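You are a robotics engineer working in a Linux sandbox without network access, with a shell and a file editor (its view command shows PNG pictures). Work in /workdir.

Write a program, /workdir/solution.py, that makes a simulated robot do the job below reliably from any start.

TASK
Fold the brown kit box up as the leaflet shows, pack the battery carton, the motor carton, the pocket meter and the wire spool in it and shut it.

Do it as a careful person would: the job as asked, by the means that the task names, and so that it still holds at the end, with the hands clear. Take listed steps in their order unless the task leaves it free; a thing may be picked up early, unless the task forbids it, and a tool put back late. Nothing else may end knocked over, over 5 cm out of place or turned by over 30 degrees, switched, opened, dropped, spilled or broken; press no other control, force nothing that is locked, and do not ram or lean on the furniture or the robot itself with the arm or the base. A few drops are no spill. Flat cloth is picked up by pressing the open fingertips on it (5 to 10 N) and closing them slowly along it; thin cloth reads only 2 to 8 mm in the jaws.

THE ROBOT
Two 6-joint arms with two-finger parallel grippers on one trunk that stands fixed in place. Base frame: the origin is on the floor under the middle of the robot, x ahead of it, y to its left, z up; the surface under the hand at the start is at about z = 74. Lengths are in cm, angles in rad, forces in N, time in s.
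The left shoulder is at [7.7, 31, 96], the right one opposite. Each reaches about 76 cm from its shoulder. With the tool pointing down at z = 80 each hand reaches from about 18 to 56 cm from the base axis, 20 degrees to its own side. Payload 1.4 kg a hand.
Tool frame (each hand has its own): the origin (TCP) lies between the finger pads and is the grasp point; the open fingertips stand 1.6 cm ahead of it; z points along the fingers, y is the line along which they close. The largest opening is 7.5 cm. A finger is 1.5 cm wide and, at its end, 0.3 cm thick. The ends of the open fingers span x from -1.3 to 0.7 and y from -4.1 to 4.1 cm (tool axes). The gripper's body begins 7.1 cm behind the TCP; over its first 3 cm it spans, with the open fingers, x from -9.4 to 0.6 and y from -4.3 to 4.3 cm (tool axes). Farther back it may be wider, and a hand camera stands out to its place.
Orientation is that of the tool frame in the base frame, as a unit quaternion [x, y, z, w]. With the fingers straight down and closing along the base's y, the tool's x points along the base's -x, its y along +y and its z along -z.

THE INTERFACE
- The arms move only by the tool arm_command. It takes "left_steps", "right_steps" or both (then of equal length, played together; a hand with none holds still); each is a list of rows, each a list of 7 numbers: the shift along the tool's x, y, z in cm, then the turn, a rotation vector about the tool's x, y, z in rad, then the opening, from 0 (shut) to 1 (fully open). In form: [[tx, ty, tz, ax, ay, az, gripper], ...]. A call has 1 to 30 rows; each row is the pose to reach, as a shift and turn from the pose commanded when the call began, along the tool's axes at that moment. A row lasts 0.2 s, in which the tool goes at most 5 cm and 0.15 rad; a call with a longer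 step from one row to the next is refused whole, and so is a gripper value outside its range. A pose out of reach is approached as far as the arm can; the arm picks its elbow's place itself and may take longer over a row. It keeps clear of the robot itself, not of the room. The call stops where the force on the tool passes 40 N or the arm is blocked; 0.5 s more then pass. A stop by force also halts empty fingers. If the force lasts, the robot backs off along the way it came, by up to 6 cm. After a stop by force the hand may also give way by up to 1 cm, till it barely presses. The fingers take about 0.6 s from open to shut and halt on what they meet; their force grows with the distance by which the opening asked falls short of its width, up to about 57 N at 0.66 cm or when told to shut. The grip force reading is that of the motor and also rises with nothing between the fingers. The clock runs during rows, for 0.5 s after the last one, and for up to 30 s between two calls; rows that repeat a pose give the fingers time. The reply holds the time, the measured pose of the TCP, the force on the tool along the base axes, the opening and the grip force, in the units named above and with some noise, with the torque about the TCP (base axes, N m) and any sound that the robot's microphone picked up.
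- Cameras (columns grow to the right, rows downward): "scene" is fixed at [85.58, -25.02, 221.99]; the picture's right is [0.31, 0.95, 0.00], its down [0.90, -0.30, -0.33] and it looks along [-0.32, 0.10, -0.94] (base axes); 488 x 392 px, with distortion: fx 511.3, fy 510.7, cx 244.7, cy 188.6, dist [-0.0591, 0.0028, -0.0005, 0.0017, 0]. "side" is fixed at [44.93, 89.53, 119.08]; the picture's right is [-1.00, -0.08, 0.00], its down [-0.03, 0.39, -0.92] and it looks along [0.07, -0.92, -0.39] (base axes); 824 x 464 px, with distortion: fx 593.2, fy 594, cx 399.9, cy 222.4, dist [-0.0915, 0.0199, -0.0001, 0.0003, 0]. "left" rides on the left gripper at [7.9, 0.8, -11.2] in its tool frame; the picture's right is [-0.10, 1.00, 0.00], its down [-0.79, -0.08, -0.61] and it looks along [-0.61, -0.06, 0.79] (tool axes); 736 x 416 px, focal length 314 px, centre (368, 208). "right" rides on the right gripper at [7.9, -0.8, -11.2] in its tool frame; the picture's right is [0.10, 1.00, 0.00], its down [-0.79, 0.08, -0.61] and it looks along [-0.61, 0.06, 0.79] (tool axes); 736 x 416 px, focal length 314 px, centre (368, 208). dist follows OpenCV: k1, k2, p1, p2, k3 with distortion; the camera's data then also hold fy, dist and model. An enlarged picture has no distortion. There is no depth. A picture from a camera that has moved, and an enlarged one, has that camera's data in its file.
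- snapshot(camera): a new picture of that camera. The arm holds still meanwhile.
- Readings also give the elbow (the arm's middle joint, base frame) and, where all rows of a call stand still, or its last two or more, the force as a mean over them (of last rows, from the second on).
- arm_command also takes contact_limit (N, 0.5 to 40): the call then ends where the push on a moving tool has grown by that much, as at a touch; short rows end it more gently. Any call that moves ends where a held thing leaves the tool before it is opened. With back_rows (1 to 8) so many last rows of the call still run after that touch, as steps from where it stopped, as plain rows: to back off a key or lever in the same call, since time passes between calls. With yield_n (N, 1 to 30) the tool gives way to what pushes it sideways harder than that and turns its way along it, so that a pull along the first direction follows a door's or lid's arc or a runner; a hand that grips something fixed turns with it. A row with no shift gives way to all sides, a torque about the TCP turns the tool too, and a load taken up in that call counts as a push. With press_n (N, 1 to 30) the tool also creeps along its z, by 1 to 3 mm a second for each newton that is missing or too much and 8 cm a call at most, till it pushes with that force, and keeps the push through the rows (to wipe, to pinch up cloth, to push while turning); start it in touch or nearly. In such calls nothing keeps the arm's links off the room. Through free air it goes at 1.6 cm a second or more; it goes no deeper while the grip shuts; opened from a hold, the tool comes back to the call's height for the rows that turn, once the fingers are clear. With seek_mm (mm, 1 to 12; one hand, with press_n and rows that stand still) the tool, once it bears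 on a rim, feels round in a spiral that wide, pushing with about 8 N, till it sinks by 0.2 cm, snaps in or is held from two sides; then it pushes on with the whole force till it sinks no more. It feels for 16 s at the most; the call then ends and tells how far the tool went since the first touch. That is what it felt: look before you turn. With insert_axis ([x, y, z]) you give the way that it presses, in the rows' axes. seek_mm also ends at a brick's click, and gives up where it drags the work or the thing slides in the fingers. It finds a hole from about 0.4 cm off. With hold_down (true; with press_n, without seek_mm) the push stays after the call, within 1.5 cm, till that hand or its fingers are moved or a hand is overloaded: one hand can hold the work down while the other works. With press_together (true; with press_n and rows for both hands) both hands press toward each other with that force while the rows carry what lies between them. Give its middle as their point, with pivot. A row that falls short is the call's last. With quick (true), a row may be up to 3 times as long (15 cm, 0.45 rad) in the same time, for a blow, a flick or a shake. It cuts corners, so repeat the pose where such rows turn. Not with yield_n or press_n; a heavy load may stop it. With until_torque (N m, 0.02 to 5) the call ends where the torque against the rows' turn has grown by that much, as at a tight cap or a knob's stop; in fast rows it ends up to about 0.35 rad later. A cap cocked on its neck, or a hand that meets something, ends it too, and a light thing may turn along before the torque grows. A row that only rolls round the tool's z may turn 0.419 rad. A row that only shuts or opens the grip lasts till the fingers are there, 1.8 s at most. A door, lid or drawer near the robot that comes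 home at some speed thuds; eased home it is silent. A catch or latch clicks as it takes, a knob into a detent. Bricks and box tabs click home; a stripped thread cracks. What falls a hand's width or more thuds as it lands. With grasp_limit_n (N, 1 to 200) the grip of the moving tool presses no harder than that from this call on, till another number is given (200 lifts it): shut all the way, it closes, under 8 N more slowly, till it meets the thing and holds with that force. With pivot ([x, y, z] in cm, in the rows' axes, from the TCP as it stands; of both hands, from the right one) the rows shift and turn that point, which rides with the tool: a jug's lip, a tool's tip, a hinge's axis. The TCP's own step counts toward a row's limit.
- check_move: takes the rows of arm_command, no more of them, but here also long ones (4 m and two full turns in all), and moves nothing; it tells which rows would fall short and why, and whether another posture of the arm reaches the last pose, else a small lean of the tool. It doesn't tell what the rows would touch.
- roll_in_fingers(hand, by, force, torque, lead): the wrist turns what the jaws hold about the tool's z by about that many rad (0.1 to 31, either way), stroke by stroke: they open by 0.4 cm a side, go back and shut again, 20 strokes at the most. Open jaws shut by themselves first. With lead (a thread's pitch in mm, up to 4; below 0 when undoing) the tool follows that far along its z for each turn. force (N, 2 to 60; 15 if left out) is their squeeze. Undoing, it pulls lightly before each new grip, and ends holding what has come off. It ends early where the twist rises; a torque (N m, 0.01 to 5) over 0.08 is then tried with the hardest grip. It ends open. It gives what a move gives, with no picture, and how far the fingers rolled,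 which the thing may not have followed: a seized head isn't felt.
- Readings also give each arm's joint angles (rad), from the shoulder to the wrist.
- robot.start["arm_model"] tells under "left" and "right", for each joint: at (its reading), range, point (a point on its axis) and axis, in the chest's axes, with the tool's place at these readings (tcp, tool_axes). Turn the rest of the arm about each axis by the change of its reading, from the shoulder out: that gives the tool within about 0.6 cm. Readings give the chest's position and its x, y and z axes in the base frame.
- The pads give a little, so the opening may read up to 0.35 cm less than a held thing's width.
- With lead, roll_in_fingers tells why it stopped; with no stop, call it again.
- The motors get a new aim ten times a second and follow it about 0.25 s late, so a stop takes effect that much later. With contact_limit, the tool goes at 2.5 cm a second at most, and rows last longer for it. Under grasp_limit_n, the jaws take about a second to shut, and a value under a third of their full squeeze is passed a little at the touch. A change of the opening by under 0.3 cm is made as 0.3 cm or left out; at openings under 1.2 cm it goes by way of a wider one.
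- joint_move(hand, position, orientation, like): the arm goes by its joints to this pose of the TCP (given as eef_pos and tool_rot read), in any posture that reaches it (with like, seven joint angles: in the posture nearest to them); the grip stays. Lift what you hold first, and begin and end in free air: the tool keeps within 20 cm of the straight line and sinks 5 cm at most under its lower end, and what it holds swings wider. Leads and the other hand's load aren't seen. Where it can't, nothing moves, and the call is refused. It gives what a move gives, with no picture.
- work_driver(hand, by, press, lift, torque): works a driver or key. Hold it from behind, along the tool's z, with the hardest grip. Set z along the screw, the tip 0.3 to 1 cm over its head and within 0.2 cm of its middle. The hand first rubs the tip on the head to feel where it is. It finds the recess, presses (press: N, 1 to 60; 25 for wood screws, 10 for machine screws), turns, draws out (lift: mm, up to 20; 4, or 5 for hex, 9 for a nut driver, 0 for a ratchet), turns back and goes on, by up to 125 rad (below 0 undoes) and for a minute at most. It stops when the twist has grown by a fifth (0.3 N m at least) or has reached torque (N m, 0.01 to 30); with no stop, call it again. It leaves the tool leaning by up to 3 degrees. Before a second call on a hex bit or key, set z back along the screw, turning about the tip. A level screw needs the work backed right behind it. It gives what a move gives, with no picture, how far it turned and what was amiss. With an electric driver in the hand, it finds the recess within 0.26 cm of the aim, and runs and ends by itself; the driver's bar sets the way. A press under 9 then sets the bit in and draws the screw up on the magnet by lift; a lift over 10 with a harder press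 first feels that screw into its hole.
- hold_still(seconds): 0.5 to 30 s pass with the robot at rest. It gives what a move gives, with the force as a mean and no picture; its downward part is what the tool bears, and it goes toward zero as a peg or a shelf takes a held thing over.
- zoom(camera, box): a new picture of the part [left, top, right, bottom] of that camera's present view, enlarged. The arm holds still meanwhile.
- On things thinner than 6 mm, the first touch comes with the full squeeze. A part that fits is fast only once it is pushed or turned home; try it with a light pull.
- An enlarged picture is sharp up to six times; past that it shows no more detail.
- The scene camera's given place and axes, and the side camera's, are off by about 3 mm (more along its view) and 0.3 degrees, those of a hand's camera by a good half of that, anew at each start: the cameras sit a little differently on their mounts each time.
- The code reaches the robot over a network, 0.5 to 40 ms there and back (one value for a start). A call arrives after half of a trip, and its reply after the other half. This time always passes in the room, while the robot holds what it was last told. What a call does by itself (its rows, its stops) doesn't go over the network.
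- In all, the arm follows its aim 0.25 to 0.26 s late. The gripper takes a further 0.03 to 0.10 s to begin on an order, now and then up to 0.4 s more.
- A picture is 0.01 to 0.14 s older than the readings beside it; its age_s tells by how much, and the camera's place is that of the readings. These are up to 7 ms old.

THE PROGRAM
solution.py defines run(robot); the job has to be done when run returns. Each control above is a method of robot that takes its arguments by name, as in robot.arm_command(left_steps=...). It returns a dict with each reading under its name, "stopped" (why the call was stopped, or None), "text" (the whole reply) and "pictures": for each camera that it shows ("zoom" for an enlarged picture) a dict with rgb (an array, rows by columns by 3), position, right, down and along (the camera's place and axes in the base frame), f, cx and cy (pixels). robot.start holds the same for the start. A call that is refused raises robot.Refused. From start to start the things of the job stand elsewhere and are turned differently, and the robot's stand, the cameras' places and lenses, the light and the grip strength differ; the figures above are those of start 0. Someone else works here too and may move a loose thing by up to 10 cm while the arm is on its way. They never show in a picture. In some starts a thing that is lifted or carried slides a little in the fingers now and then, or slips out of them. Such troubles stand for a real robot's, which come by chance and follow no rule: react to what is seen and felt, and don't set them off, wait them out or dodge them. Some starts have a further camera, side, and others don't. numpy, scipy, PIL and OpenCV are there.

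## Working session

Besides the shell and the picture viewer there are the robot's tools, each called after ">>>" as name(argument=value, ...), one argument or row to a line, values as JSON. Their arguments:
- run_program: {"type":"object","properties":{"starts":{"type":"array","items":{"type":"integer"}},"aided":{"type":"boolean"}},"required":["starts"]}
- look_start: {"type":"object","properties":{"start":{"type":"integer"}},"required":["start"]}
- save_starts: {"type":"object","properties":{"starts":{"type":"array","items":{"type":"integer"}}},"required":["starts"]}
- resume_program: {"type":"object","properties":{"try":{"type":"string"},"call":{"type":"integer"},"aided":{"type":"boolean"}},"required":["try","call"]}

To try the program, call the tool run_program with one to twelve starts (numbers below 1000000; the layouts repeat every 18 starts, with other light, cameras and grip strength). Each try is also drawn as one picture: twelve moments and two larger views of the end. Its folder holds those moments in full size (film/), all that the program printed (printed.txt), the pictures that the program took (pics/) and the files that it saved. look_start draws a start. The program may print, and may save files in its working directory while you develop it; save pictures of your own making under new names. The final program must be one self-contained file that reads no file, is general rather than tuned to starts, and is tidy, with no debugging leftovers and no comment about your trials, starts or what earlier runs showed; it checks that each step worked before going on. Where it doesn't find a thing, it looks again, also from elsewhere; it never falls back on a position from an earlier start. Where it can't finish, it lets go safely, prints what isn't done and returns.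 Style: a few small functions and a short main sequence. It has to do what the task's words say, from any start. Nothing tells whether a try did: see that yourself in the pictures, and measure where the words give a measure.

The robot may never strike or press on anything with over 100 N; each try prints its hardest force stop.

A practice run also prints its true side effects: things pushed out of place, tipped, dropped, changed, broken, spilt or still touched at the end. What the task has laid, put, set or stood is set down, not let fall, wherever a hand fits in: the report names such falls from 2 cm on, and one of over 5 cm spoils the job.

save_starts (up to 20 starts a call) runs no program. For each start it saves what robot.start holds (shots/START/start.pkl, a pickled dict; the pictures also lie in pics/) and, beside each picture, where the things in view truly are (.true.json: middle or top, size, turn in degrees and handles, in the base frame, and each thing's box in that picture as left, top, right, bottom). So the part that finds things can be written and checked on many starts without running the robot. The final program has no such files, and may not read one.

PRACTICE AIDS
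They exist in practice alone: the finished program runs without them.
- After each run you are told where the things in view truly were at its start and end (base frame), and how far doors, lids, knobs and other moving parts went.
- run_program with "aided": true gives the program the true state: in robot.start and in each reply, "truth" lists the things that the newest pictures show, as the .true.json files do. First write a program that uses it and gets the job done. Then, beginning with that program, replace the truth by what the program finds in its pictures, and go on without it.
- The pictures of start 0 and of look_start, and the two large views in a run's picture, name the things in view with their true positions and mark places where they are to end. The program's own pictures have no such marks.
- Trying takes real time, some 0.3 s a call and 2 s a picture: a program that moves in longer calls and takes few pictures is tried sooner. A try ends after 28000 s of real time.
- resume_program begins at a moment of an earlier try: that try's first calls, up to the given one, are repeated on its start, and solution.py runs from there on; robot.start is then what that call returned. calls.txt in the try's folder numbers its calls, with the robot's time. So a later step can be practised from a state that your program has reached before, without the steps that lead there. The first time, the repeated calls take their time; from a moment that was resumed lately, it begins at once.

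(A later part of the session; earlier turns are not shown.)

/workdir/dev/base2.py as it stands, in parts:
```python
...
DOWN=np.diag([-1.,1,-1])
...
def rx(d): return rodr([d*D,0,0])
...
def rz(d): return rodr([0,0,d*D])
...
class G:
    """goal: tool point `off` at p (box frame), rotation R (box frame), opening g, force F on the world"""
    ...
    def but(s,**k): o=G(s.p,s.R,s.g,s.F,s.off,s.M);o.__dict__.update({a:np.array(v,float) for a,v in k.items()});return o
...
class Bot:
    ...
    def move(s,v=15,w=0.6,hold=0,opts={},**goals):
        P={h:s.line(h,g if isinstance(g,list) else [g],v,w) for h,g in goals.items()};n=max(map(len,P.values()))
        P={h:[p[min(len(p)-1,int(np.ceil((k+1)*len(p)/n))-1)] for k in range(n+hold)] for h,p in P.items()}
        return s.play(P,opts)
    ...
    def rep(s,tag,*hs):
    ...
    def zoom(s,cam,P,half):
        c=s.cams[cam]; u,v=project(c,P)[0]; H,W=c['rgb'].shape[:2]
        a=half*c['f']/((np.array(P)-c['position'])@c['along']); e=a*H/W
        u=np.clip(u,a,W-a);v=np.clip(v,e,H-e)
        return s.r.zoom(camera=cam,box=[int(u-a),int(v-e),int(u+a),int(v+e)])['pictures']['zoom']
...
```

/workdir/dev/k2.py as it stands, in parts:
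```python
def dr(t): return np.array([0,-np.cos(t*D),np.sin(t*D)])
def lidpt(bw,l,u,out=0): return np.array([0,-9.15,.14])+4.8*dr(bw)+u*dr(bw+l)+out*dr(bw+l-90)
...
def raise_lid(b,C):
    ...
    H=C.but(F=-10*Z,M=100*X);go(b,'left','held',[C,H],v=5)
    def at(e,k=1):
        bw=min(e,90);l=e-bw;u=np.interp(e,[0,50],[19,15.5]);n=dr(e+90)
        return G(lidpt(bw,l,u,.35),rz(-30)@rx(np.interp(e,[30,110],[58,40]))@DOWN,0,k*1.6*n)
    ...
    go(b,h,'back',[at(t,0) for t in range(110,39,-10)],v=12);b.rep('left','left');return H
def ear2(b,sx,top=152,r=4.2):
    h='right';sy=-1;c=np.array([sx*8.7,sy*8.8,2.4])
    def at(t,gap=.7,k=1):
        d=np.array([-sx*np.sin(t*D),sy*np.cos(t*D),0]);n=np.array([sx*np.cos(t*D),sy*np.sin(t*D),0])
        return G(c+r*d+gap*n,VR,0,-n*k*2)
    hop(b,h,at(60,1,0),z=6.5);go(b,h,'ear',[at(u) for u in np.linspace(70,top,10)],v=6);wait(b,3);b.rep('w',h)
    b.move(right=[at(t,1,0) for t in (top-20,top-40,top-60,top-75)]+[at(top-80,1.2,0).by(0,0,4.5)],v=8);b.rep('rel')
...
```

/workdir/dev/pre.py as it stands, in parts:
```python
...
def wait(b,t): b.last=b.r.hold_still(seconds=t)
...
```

>>> resume_program(
  try="072_start17",
  call=147,
  aided=true,
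)

```text
start 17: the program ran to its end; ended at 382 s after 22 calls; force stops 0; side effects: kit box front is still touched; kit box inner is still touched; picture: runs/073_start17/film.png
truly, at the start (base frame, cm): brown kit box middle [40.8, 5.0, 74.1], turned -178.0 degrees; battery carton middle [63.6, 24.4, 74.8], turned -121.0 degrees; brown kit box inside top [40.9, 4.9, 74.3], turned -178.0 degrees; motor carton middle [29.4, 28.1, 75.1], turned -89.0 degrees; pocket meter middle [60.7, 7.6, 75.0], turned 176.0 degrees; wire spool middle [37.8, 31.6, 75.0], turned 59.0 degrees; brown kit box right back ear middle [30.1, -6.8, 74.1], turned to 0.0 degrees (shut 90.0, open 0.0); brown kit box right side middle [29.8, 4.7, 74.1], turned to 0.0 degrees (shut 90.0, open 0.0); brown kit box right front ear middle [29.5, 16.5, 74.1], turned to -0.0 degrees (shut 90.0, open 0.0); brown kit box inner wall middle [40.4, 22.0, 74.1], turned to 0.0 degrees (shut 90.0, open 0.0); brown kit box wall top middle [40.5, 19.3, 74.1], turned to -0.0 degrees (shut 90.0, open 0.0); brown kit box front wall middle [40.5, 16.6, 74.1], turned to -0.0 degrees (shut 90.0, open 0.0); brown kit box back wall middle [41.2, -6.5, 74.1], turned to -0.0 degrees (shut 90.0, open 0.0); brown kit box right lid wing middle [31.4, -18.2, 74.1], turned to 0.0 degrees (shut 90.0, open 0.0); brown kit box lid middle [41.5, -17.6, 74.1], turned to 0.0 degrees (shut 90.0, open 0.0); brown kit box left front ear middle [51.6, 17.1, 74.1], turned to -0.0 degrees (shut 90.0, open 0.0)
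truly, at the end (base frame, cm): brown kit box middle [37.6, -2.6, 74.1], turned 176.0 degrees; battery carton middle [63.6, 24.4, 74.8], turned -121.0 degrees; brown kit box inside top [37.6, -2.8, 74.3], turned 176.0 degrees; motor carton middle [29.4, 28.1, 75.1], turned -89.0 degrees; pocket meter middle [60.7, 7.6, 75.0], turned 176.0 degrees; wire spool middle [37.8, 31.6, 75.0], turned 59.0 degrees; brown kit box inner wall middle [38.3, 5.9, 76.6], turned to 91.7 degrees (shut 90.0, open 0.0); brown kit box front wall middle [38.3, 6.5, 76.6], turned to 90.5 degrees (shut 90.0, open 0.0); brown kit box wall top middle [38.3, 6.1, 79.0], turned to 89.0 degrees (shut 90.0, open 0.0); brown kit box lid flap middle [35.9, -26.3, 91.4], turned to 1.4 degrees (shut 90.0, open 0.0); brown kit box lid middle [36.3, -20.9, 82.3], turned to 50.9 degrees (shut 90.0, open 0.0); brown kit box left side middle [46.3, -3.2, 76.6], turned to 89.2 degrees (shut 90.0, open 0.0); brown kit box right side middle [29.0, -2.0, 76.6], turned to 89.2 degrees (shut 90.0, open 0.0); brown kit box right lid wing middle [26.2, -20.3, 82.6], turned to 0.2 degrees (shut 90.0, open 0.0); brown kit box left lid wing middle [46.3, -21.8, 82.6], turned to 0.2 degrees (shut 90.0, open 0.0); brown kit box left back ear middle [43.0, -11.7, 76.6], turned to 93.3 degrees (shut 90.0, open 0.0)
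truly, parts that move: brown kit box right back ear turns from 90 (shut) to 0 (open) degrees: 0 at the start, 0 to 166.7 on the way, 96.4 at the end; brown kit box right side turns from 90 (shut) to 0 (open) degrees: 0 at the start, 0 to 89.2 on the way, 89.2 at the end; brown kit box right front ear turns from 90 (shut) to 0 (open) degrees: -0 at the start, -0 to 89.9 on the way, 89.9 at the end; brown kit box inner wall turns from 90 (shut) to 0 (open) degrees: 0 at the start, 0 to 102.5 on the way, 91.7 at the end; brown kit box wall top turns from 90 (shut) to 0 (open) degrees: -0 at the start, -0 to 89 on the way, 89 at the end; brown kit box front wall turns from 90 (shut) to 0 (open) degrees: -0 at the start, -0 to 90.5 on the way, 90.5 at the end; brown kit box back wall turns from 90 (shut) to 0 (open) degrees: -0 at the start, -0.2 to 0.1 on the way, -0.1 at the end; brown kit box right lid wing turns from 90 (shut) to 0 (open) degrees: 0 at the start, 0 to 0.2 on the way, 0.2 at the end
```

```bash
cd /workdir; ./L | cut -c1-220
```

```text
/workdir/runs/073_start17
#147 clamp gap0.86 f54.1 r-0.3,-0.7,-0.1 err 0.5  b~0  B-0.1,-0.3,0.1 y-4 t0 |l 0.3,8.6,1.17 e0.3,-0.2,0.3 F-2,1,0
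#150 ear gap0.00 f38.6 r-0.8,-2.7,0.4 err 1.2  LBE=161 B-0.1,-0.3,0.1 y-4 t0 |r 7.0,-5.5,2.56 e0.9,-0.1,0.2 F-7,-3,1
#151 w  B-0.1,-0.2,0.1 y-4 t0 |r 7.0,-5.5,2.64 e0.9,-0.1,0.2 F-3,-2,1
#152 rel b~0 LBE=93 B-0.1,-0.2,0.1 y-4 t0
#154 ear gap0.00 f38.7 r-1.3,1.7,0.4 err 0.5  RBE=167 B-0.1,-0.2,0.1 y-4 t0 |r -7.3,-5.7,2.00 e-1.1,-0.3,-0.4 F4,-2,2
#155 w  B-0.1,-0.2,0.1 y-4 t0 |r -7.3,-5.7,2.00 e-1.1,-0.3,-0.4 F1,-0,1
#156 rel RBE=96 B-0.1,-0.2,0.1 y-4 t0
#158 lifted gap0.86 f54.0 r0.4,-0.1,0.3 err 0.4  b~7  B-0.6,-0.0,3.3 y-4 t3 |l -0.0,8.9,4.01 e-0.0,0.1,-0.4 F-0,0,-2
#159 under gap0.00 f38.7 r-2.4,0.3,-0.3 err 0.9  b~7  B-0.6,-0.0,3.3 y-4 t3 |r -0.4,-33.8,0.80 e-0.4,-0.8,0.4 F0,-2,-1
#161 held gap0.86 f53.4 r1.3,-0.6,0.1 err 3.9  b~4 FW=90 L=3 B-0.2,0.2,-0.0 y-5 t0 |l 0.2,9.2,1.03 e0.2,0.4,0.1 F-3,-0,10
#162 e30 gap0.00 f38.8 r-1.8,-0.6,-0.3 err 0.5  b~16 L=21 LF=3 B-0.2,0.5,-0.0 y-4 t0 |r -0.0,-28.3,11.39 e-0.0,-0.2,0.7 F1,-2,-1
#163 e60 gap0.00 f38.4 r-1.4,-0.2,-0.1 err 0.4  b~19 L=51 B-0.2,0.5,-0.0 y-4 t0 |r -0.4,-19.4,17.89 e-0.4,0.2,0.3 F3,-1,0
#164 e90 gap0.00 f39.0 r-1.6,0.1,0.4 err 0.6  b~27 L=76 B-0.2,0.5,-0.0 y-4 t0 |r -0.5,-9.2,20.25 e-0.5,0.3,-0.2 F-2,-2,-0
#165 e120 gap0.00 f38.9 r-2.2,0.4,0.1 err 0.6  b~26 L=102 B-0.2,0.5,-0.0 y-4 t0 |r -0.6,-1.7,17.98 e-0.6,0.0,-0.6 F-2,-3,1
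#168 back gap0.00 f39.2 r-2.7,0.2,0.1 err 0.5  b~8 L=51 B-0.2,0.5,-0.0 y-4 t0 |r -0.4,-25.5,13.67 e-0.4,-0.1,0.3 F1,2,-1
#168 left b~8  B-0.2,0.5,-0.0 y-4 t0 |l 0.1,9.5,1.01 e0.1,0.7,0.1 F-2,1,12
```

```bash
cd /workdir; python3 - <<'E'
s=open('dev/k2.py').read()
a=s.index("    def at(e,k=1):");e=s.index("def ear2")
s=s[:a]+"""    def at(bw,l,u,yaw,lean,k=1):
        return G(lidpt(bw,l,u,.35)-X*min(3,bw/6),rz(yaw)@rx(lean)@DOWN,0,k*33/(u+4.3)*dr(bw+l+90))
    for gs in([(6,5,19,-30,58),(11,11,18.5,-30,58),(16,21,18,-30,58)],[(18,28,17,-30,58),(20,36,15.5,-28,60)],[(27,32,13,-24,62),(36,28,10,-20,62)],[(45,25,8,-15,60),(55,24,6.5,-10,58)],[(65,23,5.5,-10,56),(75,24,5,-10,54)],[(85,26,4.6,-10,52),(92,33,4.5,-10,50)]):
        gs=[at(*g) for g in gs];b.move(right=gs,left=H.but(F=-14*Z-gs[-1].F[1]*Y,M=140*X),v=8);b.rep('r',h,'left')
    wait(b,3);b.zoom('side',b.O+b.RB@[0,-5,10],30)
    b.move(right=[at(75,20,5,-10,54,.3),at(55,15,7,-10,58,0),at(40,12,14,-20,62,0),at(30,10,24,-30,58,0)],left=H,v=12);b.rep('left','left');return H
"""+s[e:]
open('dev/k2.py','w').write(s)
E
./mk k2 17 073 161; grep FAR tmp/log.txt
```

```text
L body [44. -3. 80.  2.] R finger [44. -7. 80.  1.]
arm-arm min 1.3 at call 119; calls under: [119 120]
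plateL min 1.3 at call 86; calls under: [86]
plateR min 2.2 at call 27; calls under: []
tableL min -2.6 at call 43; calls under: [43 44 45 46 47 49 50 57 58 59 60 61]
tableR min -5.9 at call 13; calls under: [ 2  3 11 12 13 14 15 17 18 19 20 21]
#42 FAR 9.7
```

>>> resume_program(
  try="073_start17",
  call=161,
  aided=true,
)

```text
start 17: the program ran to its end; ended at 384 s after 10 calls; force stops 0; side effects: kit box front is still touched; kit box inner is still touched; picture: runs/074_start17/film.png
truly, at the start (base frame, cm): brown kit box middle [40.8, 5.0, 74.1], turned -178.0 degrees; battery carton middle [63.6, 24.4, 74.8], turned -121.0 degrees; brown kit box inside top [40.9, 4.9, 74.3], turned -178.0 degrees; motor carton middle [29.4, 28.1, 75.1], turned -89.0 degrees; pocket meter middle [60.7, 7.6, 75.0], turned 176.0 degrees; wire spool middle [37.8, 31.6, 75.0], turned 59.0 degrees; brown kit box right back ear middle [30.1, -6.8, 74.1], turned to 0.0 degrees (shut 90.0, open 0.0); brown kit box right side middle [29.8, 4.7, 74.1], turned to 0.0 degrees (shut 90.0, open 0.0); brown kit box right front ear middle [29.5, 16.5, 74.1], turned to -0.0 degrees (shut 90.0, open 0.0); brown kit box inner wall middle [40.4, 22.0, 74.1], turned to 0.0 degrees (shut 90.0, open 0.0); brown kit box wall top middle [40.5, 19.3, 74.1], turned to -0.0 degrees (shut 90.0, open 0.0); brown kit box front wall middle [40.5, 16.6, 74.1], turned to -0.0 degrees (shut 90.0, open 0.0); brown kit box back wall middle [41.2, -6.5, 74.1], turned to -0.0 degrees (shut 90.0, open 0.0); brown kit box right lid wing middle [31.4, -18.2, 74.1], turned to 0.0 degrees (shut 90.0, open 0.0); brown kit box lid middle [41.5, -17.6, 74.1], turned to 0.0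 degrees (shut 90.0, open 0.0); brown kit box left front ear middle [51.6, 17.1, 74.1], turned to -0.0 degrees (shut 90.0, open 0.0)
truly, at the end (base frame, cm): brown kit box middle [37.5, -2.8, 74.1], turned 175.0 degrees; battery carton middle [63.6, 24.4, 74.8], turned -121.0 degrees; brown kit box inside top [37.5, -2.9, 74.3], turned 175.0 degrees; motor carton middle [29.4, 28.1, 75.1], turned -89.0 degrees; pocket meter middle [60.7, 7.6, 75.0], turned 176.0 degrees; wire spool middle [37.8, 31.6, 75.0], turned 59.0 degrees; brown kit box inner wall middle [38.2, 5.7, 76.6], turned to 91.8 degrees (shut 90.0, open 0.0); brown kit box front wall middle [38.3, 6.3, 76.6], turned to 90.5 degrees (shut 90.0, open 0.0); brown kit box wall top middle [38.3, 6.0, 79.0], turned to 88.9 degrees (shut 90.0, open 0.0); brown kit box lid flap middle [35.2, -27.7, 92.1], turned to 1.1 degrees (shut 90.0, open 0.0); brown kit box left side middle [46.1, -3.5, 76.6], turned to 89.2 degrees (shut 90.0, open 0.0); brown kit box right side middle [28.8, -2.0, 76.6], turned to 89.2 degrees (shut 90.0, open 0.0); brown kit box lid middle [35.8, -21.1, 83.9], turned to 11.4 degrees (shut 90.0, open 0.0); brown kit box left back ear middle [42.7, -11.9, 76.6], turned to 93.4 degrees (shut 90.0, open 0.0); brown kit box right back ear middle [30.7, -10.7, 76.6], turned to 96.4 degrees (shut 90.0, open 0.0); brown kit box right lid wing middle [25.8, -20.4, 84.1], turned to 0.2 degrees (shut 90.0, open 0.0)
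truly, parts that move: brown kit box right back ear turns from 90 (shut) to 0 (open) degrees: 0 at the start, 0 to 166.7 on the way, 96.4 at the end; brown kit box right side turns from 90 (shut) to 0 (open) degrees: 0 at the start, 0 to 89.2 on the way, 89.2 at the end; brown kit box right front ear turns from 90 (shut) to 0 (open) degrees: -0 at the start, -0 to -0 on the way, -0 at the end; brown kit box inner wall turns from 90 (shut) to 0 (open) degrees: 0 at the start, 0 to 92.3 on the way, 91.8 at the end; brown kit box wall top turns from 90 (shut) to 0 (open) degrees: -0 at the start, -0 to 88.9 on the way, 88.9 at the end; brown kit box front wall turns from 90 (shut) to 0 (open) degrees: -0 at the start, -0 to 90.5 on the way, 90.5 at the end; brown kit box back wall turns from 90 (shut) to 0 (open) degrees: -0 at the start, -0.2 to 90.7 on the way, 90.7 at the end; brown kit box right lid wing turns from 90 (shut) to 0 (open) degrees: 0 at the start, 0 to 0.2 on the way, 0.2 at the end
```

```bash
cd /workdir; ./L | cut -c1-220
```

```text
/workdir/runs/074_start17
#161 held gap0.86 f53.4 r1.3,-0.6,0.1 err 3.9  b~4 FW=90 L=3 B-0.2,0.2,-0.0 y-5 t0 |l 0.2,9.2,1.03 e0.2,0.4,0.1 F-3,-0,10
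#162 r b~20 L=19 LF=3 B-0.3,0.3,-0.0 y-5 t0 |r -2.6,-28.7,12.78 e0.0,-0.4,0.8 F2,-4,-1 |l 0.0,9.2,0.94 e0.0,0.4,0.0 F3,-3,14
#163 r b~29 L=26 B-0.3,0.3,-0.0 y-5 t0 |r -3.3,-22.6,15.06 e-0.3,0.0,0.6 F-2,0,2 |l 0.1,9.3,0.94 e0.1,0.5,0.0 F2,-2,15
#164 r b~37 LF=1 B-0.3,0.3,-0.0 y-5 t0 |r -3.3,-17.8,12.37 e-0.3,-0.1,0.6 F0,-2,2 |l 0.1,9.1,0.97 e0.1,0.3,0.1 F-0,-1,15
#165 r b~53 BW=52 L=24 B-0.3,0.3,-0.0 y-5 t0 |r -3.6,-13.4,10.55 e-0.6,0.0,0.2 F-4,-1,-0 |l 0.1,9.1,0.93 e0.1,0.3,0.0 F2,-1,14
#166 r b~73 BW=73 B-0.3,0.3,-0.0 y-5 t0 |r -3.5,-9.8,10.05 e-0.5,0.2,0.3 F-1,-2,1 |l 0.0,9.0,0.93 e0.0,0.2,0.0 F1,1,13
#167 r b~91 BW=91 L=28 B-0.3,0.3,-0.0 y-5 t0 |r -3.5,-6.7,8.83 e-0.5,-0.0,0.0 F-3,-3,2 |l -0.0,9.0,0.88 e-0.0,0.2,-0.0 F-0,2,15
#170 left b~40 L=11 B-0.3,0.3,-0.0 y-5 t0 |l 0.1,9.3,0.97 e0.1,0.5,0.1 F-1,-0,12
```

```bash
cd /workdir; ls; ls dev | head -80; cat mk; cat L; wc dev/base2.py dev/pre.py dev/k2.py
```

```text
L
dev
mk
pics
runs
shots
solution.py
start0
tmp
base0.py
base1.py
base2.py
cals.py
clear.py
comp.py
dry.py
e1.py
e10.py
e11.py
e12.py
e2.py
e3.py
e4.py
e5.py
e6.py
e7.py
e8.py
e9.py
f1.py
f2.py
feas.py
fitcal.py
fitcal2.py
g1.py
g2.py
g3.py
g4.py
g5.py
g6.py
g7.py
g8.py
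h1.py
h2.py
h3.py
h4.py
i1.py
i2.py
i3.py
i4.py
j1.py
j2.py
j3.py
j4.py
k1.py
k2.py
kin.py
outline.py
pre.py
rec.py
viz.py
#!/bin/bash
# mk NAME START [TRY CALL]
cd /workdir; R=None; [ -n "$3" ] && R="('$(ls -d /workdir/runs/$3*)/rec.pkl',$4)"
(cat dev/base2.py dev/cals.py dev/rec.py; echo "RESUME=$R"; cat dev/pre.py dev/$1.py) > solution.py; python3 dev/dry.py ${2:-17} 2>&1 | grep -v "^ " | tail -8
#!/bin/bash
# show log of the newest try and make a sheet of its pictures
d=$(ls -d /workdir/runs/* | sort | tail -1); [ -n "$1" ] && d=$(ls -d /workdir/runs/$1*|tail -1); echo $d; cat $d/log.txt 2>/dev/null; tail -5 $d/printed.txt
python3 - <<PY
import sys;sys.path.insert(0,'/workdir/dev')
from viz import *
f=[x for x in sorted(glob.glob('$d/pics/*.png')) if '/000_' not in x]
if f: sheet(f[-${2:-9}:],'/workdir/tmp/a.png',3,.62,.7)
PY
  134   481  8222 dev/base2.py
  279   656 17778 dev/pre.py
   30    72  2297 dev/k2.py
  443  1209 28297 total
```

```bash
cd /workdir; cat dev/base2.py; cat dev/k2.py
```

```text
import json, pickle
import numpy as np, cv2
from scipy.spatial.transform import Rotation as Rot
np.set_printoptions(precision=2, suppress=True, linewidth=200)
D=np.pi/180
DOWN=np.diag([-1.,1,-1])
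J=[0,1,3,4,5,6]
def rodr(v): return cv2.Rodrigues(np.asarray(v,float))[0]
def rvec(R): return Rot.from_matrix(R).as_rotvec()
def rx(d): return rodr([d*D,0,0])
def ry(d): return rodr([0,d*D,0])
def rz(d): return rodr([0,0,d*D])
def project(c,P):
    d=np.atleast_2d(P)-c['position']; x=d@c['right']/(d@c['along']); y=d@c['down']/(d@c['along'])
    if 'dist' in c:
        k1,k2,p1,p2,k3=c['dist']; r2=x*x+y*y; s=1+k1*r2+k2*r2**2+k3*r2**3
        x,y=x*s+2*p1*x*y+p2*(r2+2*x*x),y*s+p1*(r2+2*y*y)+2*p2*x*y
    return np.c_[c['cx']+c['f']*x,c['cy']+c.get('fy',c['f'])*y]
class Arm:
    def __init__(s,model,h,cal):
        m=model[h]; s.h=h; C=np.array([0,0,96.])
        s.at=np.array(m['at'])[J]; s.lim=np.array(m['range'])[J]
        s.pt=np.array(m['point'])[J]+C; s.ax=np.array(m['axis'])[J]; s.ax/=np.linalg.norm(s.ax,axis=1)[:,None]
        s.p0=np.array(m['tcp'])+C; s.R0=Rot.from_matrix(np.array(m['tool_axes']).T).as_matrix()
        s.cal=np.array(cal); s.q=s.at.copy(); s.g=1.
    def fk(s,q):
        R=np.eye(3);t=np.zeros(3);A=[];P=[]
        for a,p,d in zip(s.ax,s.pt,q-s.at):
            A.append(R@a);P.append(R@p+t)
            Q=rodr(a*d); t=t+R@(p-Q@p); R=R@Q
        return R@s.p0+t,R@s.R0,np.array(A),np.array(P)
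    def grav(s,q):
        p,R,A,P=s.fk(q)
        cs=np.array([(P[1]+P[2])/2,(P[2]+P[3])/2,(P[3]+P[4])/2,p+R@[-4.4,0,-10]]);t=np.zeros(6)
        for c,m,f in zip(cs,[1.47,.98,.5,1.],[2,3,4,6]):
            d=(c-P[:f])/100; t[:f]+=9.81*m*(A[:f,1]*d[:,0]-A[:f,0]*d[:,1])
        return t
    def true(s,q):
        off,_,sag,base=s.cal
        p,R,A,P=s.fk(q+D*(off+sag*s.grav(q)*[1,.1,.1,1,1,1]));B=rodr(base[:3]*D)
        return s.pt[0]+B@(p-s.pt[0])+base[3:]*.5,B@R,A,P
    def ik(s,p,R,q,it=30):
        for _ in range(it):
            a,B,A,P=s.true(q); e=np.r_[p-a,20*rvec(R@B.T)]
            if np.abs(e).max()<4e-3: break
            Jm=np.vstack([np.cross(A,a-P).T,20*A.T]); d=np.linalg.solve(Jm.T@Jm+.5*np.eye(6),Jm.T@e)
            q=np.clip(q+d*min(1,.4/np.abs(d).max()),s.lim[:,0]+.02,s.lim[:,1]-.02)
        return q,np.linalg.norm(e)
K=np.array([80,80,80,10,10,10.])
TIP=np.array([.1,0,1.8])
class G:
    """goal: tool point `off` at p (box frame), rotation R (box frame), opening g, force F on the world"""
    def __init__(s,p,R,g=0,F=(0,0,0),off=TIP,M=(0,0,0)): s.p=np.array(p,float);s.R=R;s.g=g;s.F=np.array(F,float);s.off=np.array(off,float);s.M=np.array(M,float)
    def but(s,**k): o=G(s.p,s.R,s.g,s.F,s.off,s.M);o.__dict__.update({a:np.array(v,float) for a,v in k.items()});return o
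    def by(s,*d,**k): return s.but(p=s.p+d,**k)
class Bot:
    chunk=30
    def __init__(s,robot,cal,model=None):
        s.r=robot; s.last=robot.start; s.cams=robot.start['pictures']; s.log=open('log.txt','w'); s.T={}
        s.A={h:Arm(model or robot.start['arm_model'],h,c) for h,c in zip(('right','left'),cal)}
        for A in s.A.values(): A.qc=A.q.copy();A.F=np.zeros(3);A.M=np.zeros(3);A.off=TIP
    def say(s,*a):
        if s.r.live(): print('#%d'%(len(s.r.rec)-1),*a,file=s.log,flush=True)
    def goal(s,h): return s.A[h].true(s.A[h].q)[:2]
    def pose(s,h): return s.A[h].true(np.array(s.last[h+'_joint angles'])[J])[:2]
    def cur(s,h,off=None):
        A=s.A[h];off=A.off if off is None else off;p,R=s.goal(h); return G((p+R@off-s.O)@s.RB,s.RB.T@R,A.g,A.F@s.RB,off,(A.M+np.cross(R@(A.off-off),A.F))@s.RB)
    def line(s,h,goals,v,w):
        a=s.cur(h,goals[0].off);out=[]
        for b in goals:
            d=a.R@(b.off-a.off);a=G(a.p+d,a.R,a.g,a.F,b.off,a.M-np.cross(d,a.F));rv=rvec(a.R.T@b.R)
            n=int(np.ceil(max(1,np.linalg.norm(b.p-a.p)/(v*.2),np.linalg.norm(rv)/(w*.2),np.linalg.norm(b.F-a.F)/4)))
            out+=[G(a.p+(b.p-a.p)*t,a.R@rodr(rv*t),a.g+(b.g-a.g)*t,a.F+(b.F-a.F)*t,b.off,a.M+(b.M-a.M)*t) for t in np.arange(1,n+1)/n];a=b
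        return out
    def move(s,v=15,w=0.6,hold=0,opts={},**goals):
        P={h:s.line(h,g if isinstance(g,list) else [g],v,w) for h,g in goals.items()};n=max(map(len,P.values()))
        P={h:[p[min(len(p)-1,int(np.ceil((k+1)*len(p)/n))-1)] for k in range(n+hold)] for h,p in P.items()}
        return s.play(P,opts)
    def play(s,paths,opts={}):
        seq={h:[np.r_[s.A[h].qc,s.A[h].g]] for h in paths}
        for gs in zip(*paths.values()):
            new={};n=1
            for h,g in zip(paths,gs):
                A=s.A[h];R=s.RB@g.R;t=s.O+s.RB@g.p
                A.q,e=A.ik(t-R@g.off,R,A.q);A.g=float(g.g);A.F=s.RB@g.F;A.M=s.RB@g.M;A.off=g.off
                if e>.3: raise RuntimeError(f'IK short {h} {e:.2f} {A.q} at {g.p}')
                _,_,ax,pt=A.true(A.q);new[h]=np.r_[A.q+(np.cross(ax,t-pt)@A.F+ax@A.M)/100/K,A.g]
                (p0,R0),(p,R)=A.fk(seq[h][-1][:6])[:2],A.fk(new[h][:6])[:2]
                n=max(n,int(np.ceil(max(np.linalg.norm(p-p0)/4.6,np.linalg.norm(rvec(R0.T@R))/.142))))
            for h in paths: seq[h]+=list(np.linspace(seq[h][-1],new[h],n+1)[1:])
        far=max(np.linalg.norm(s.A[h].fk(s.A[h].q)[0]-s.A[h].fk(seq[h][-1][:6])[0]) for h in seq);N=s.chunk
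        if far>9.3: s.say('FAR %.1f'%far)
        for a in range(1,len(seq[h]),N):
            kw={}
            for h,Q in seq.items():
                A=s.A[h];p0,R0=A.fk(A.qc)[:2];rows=[]
                for q in Q[a:a+N]:
                    A.qc=q[:6];p,R=A.fk(A.qc)[:2]; rows.append([*map(float,R0.T@(p-p0)),*map(float,rvec(R0.T@R)),float(np.clip(q[6],0,1))])
                kw[h+'_steps']=rows
            s.last=s.r.arm_command(**kw,**opts)
            ex=[l for l in s.last['text'].split('\n') if not l.startswith(('left_','right_','time_s','chest','left joints','right joints','stops so far')) and l]
            if ex or s.last['stopped']: s.say('!!',ex,s.last['stopped'])
            if s.last['stopped'] or 'out of reach' in s.last['text']:
                for h in paths: s.A[h].q=s.A[h].qc=np.array(s.last[h+'_joint angles'])[J]
                if 'left the tool' in str(s.last['stopped']):
                    k=max(0,a+int(s.last['stopped'].split()[3])-3);rest={}
                    for h,Q in seq.items(): rest[h]=Q[k:]
                    return s.replay(rest,paths,opts)
                if not opts: raise RuntimeError('short')
                break
        return s.last
    def replay(s,rest,paths,opts):
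        for h in paths:
            A=s.A[h];g=paths[h][-1];A.q=np.array(s.last[h+'_joint angles'])[J]
        return s.play({h:[p[-1]]*2 for h,p in paths.items()},opts)
    def truth(s): return {t['name'].replace('brown kit box ','').replace('brown kit ',''):t for t in s.last.get('truth',[])}
    def ang(s,n): return s.truth().get(n,{'now':-9})['now']
    def rep(s,tag,*hs):
        T=s.truth();s.seen=getattr(s,'seen',{});N={n:t for n,t in T.items() if 'now' in t and abs(t['now']-s.seen.get(n,0))>1.5};s.seen.update({n:t['now'] for n,t in N.items()})
        if 'lid' in T and 'box' in T:
            d=(np.array(T['lid']['pivot'])-T['box']['centre'])@rz(T['box']['yaw']+180);tag+=' b~%.0f'%np.degrees(np.arctan2(d[2],-d[1]-9.15))
        o=tag+' '+' '.join('%s=%.0f'%(''.join(w[0] for w in n.split()).upper()+('g' if 'wing' in n else ''),t['now']) for n,t in sorted(N.items()))
        if 'box' in T: d=np.round((T['box']['centre']-s.O)@s.RB-[0,0,.1],1);o+=' B%.1f,%.1f,%.1f y%.0f t%s'%(*d,T['box']['yaw']%360-180,T['box']['tilt']) if abs(d).max()>.15 or T['box']['tilt'] else ''
        for h in hs:
            p,R=s.pose(h);c=s.cur(h);t=(p+R@c.off-s.O)@s.RB; o+=' |%s %.1f,%.1f,%.2f e%.1f,%.1f,%.1f F%.0f,%.0f,%.0f'%(h[0],*t,*(t-c.p),*np.array(s.last[h+'_contact_force'])@s.RB)
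        s.say(o)
    def zoom(s,cam,P,half):
        c=s.cams[cam]; u,v=project(c,P)[0]; H,W=c['rgb'].shape[:2]
        a=half*c['f']/((np.array(P)-c['position'])@c['along']); e=a*H/W
        u=np.clip(u,a,W-a);v=np.clip(v,e,H-e)
        return s.r.zoom(camera=cam,box=[int(u-a),int(v-e),int(u+a),int(v+e)])['pictures']['zoom']
    def setbox(s):
        if s.r.G is not None and hasattr(s,'O'): return
        b=s.truth()['box'];s.O=np.array([*b['centre'][:2],74.]);s.RB=rz(b['yaw']+180)
def dr(t): return np.array([0,-np.cos(t*D),np.sin(t*D)])
def lidpt(bw,l,u,out=0): return np.array([0,-9.15,.14])+4.8*dr(bw)+u*dr(bw+l)+out*dr(bw+l-90)
def seat(b):
    h='left';b.move(left=b.cur(h).by(0,5,0),right=b.cur('right').but(F=0*X,g=.8));hop(b,'right',G((0,-22,9),VR))
    P=G((0,8.6,5.1),rz(-90)@DOWN,0);hop(b,h,P.by(0,0,1),z=7)
    for F in(10,20,27): go(b,h,'seat%d'%F,P.but(F=-F*Z),v=3,hold=2);b.say([l for l in b.last['text'].split('\n') if 'lick' in l])
    go(b,h,'off',[P,P.by(0,0,2)])
def clamp(b):
    h='left';C=G((0,8.8,.9),DOWN,.45);hop(b,h,C,z=6.5);C=C.but(g=0);go(b,h,'clamp',C,200,3);return C
def raise_lid(b,C):
    h='right';R=rz(-30)@rx(58)@DOWN;P=G((0,-33,.6),R,0)
    hop(b,h,P.by(0,-5,.5),z=8)
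    go(b,'left','lifted',C.but(p=C.p+3.5*Z,R=rx(-4)@DOWN),v=5,hold=1)
    go(b,h,'under',P.by(0,0,-.2),v=6);b.zoom('side',b.O+b.RB@[0,-10,3],30)
    H=C.but(F=-10*Z,M=100*X);go(b,'left','held',[C,H],v=5)
    def at(bw,l,u,yaw,lean,k=1):
        return G(lidpt(bw,l,u,.35)-X*min(3,bw/6),rz(yaw)@rx(lean)@DOWN,0,k*33/(u+4.3)*dr(bw+l+90))
    for gs in([(6,5,19,-30,58),(11,11,18.5,-30,58),(16,21,18,-30,58)],[(18,28,17,-30,58),(20,36,15.5,-28,60)],[(27,32,13,-24,62),(36,28,10,-20,62)],[(45,25,8,-15,60),(55,24,6.5,-10,58)],[(65,23,5.5,-10,56),(75,24,5,-10,54)],[(85,26,4.6,-10,52),(92,33,4.5,-10,50)]):
        gs=[at(*g) for g in gs];b.move(right=gs,left=H.but(F=-14*Z-gs[-1].F[1]*Y,M=140*X),v=8);b.rep('r',h,'left')
    wait(b,3);b.zoom('side',b.O+b.RB@[0,-5,10],30)
    b.move(right=[at(75,20,5,-10,54,.3),at(55,15,7,-10,58,0),at(40,12,14,-20,62,0),at(30,10,24,-30,58,0)],left=H,v=12);b.rep('left','left');return H
def ear2(b,sx,top=152,r=4.2):
    h='right';sy=-1;c=np.array([sx*8.7,sy*8.8,2.4])
    def at(t,gap=.7,k=1):
        d=np.array([-sx*np.sin(t*D),sy*np.cos(t*D),0]);n=np.array([sx*np.cos(t*D),sy*np.sin(t*D),0])
        return G(c+r*d+gap*n,VR,0,-n*k*2)
    hop(b,h,at(60,1,0),z=6.5);go(b,h,'ear',[at(u) for u in np.linspace(70,top,10)],v=6);wait(b,3);b.rep('w',h)
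    b.move(right=[at(t,1,0) for t in (top-20,top-40,top-60,top-75)]+[at(top-80,1.2,0).by(0,0,4.5)],v=8);b.rep('rel')
def main(robot):
    b=upto138(robot);seat(b);b.setbox();C=clamp(b);b.move(left=C.but(F=-10*Z,M=100*X));ear2(b,1);ear2(b,-1);raise_lid(b,C);b.zoom('side',b.O+b.RB@[0,-5,10],30)
```

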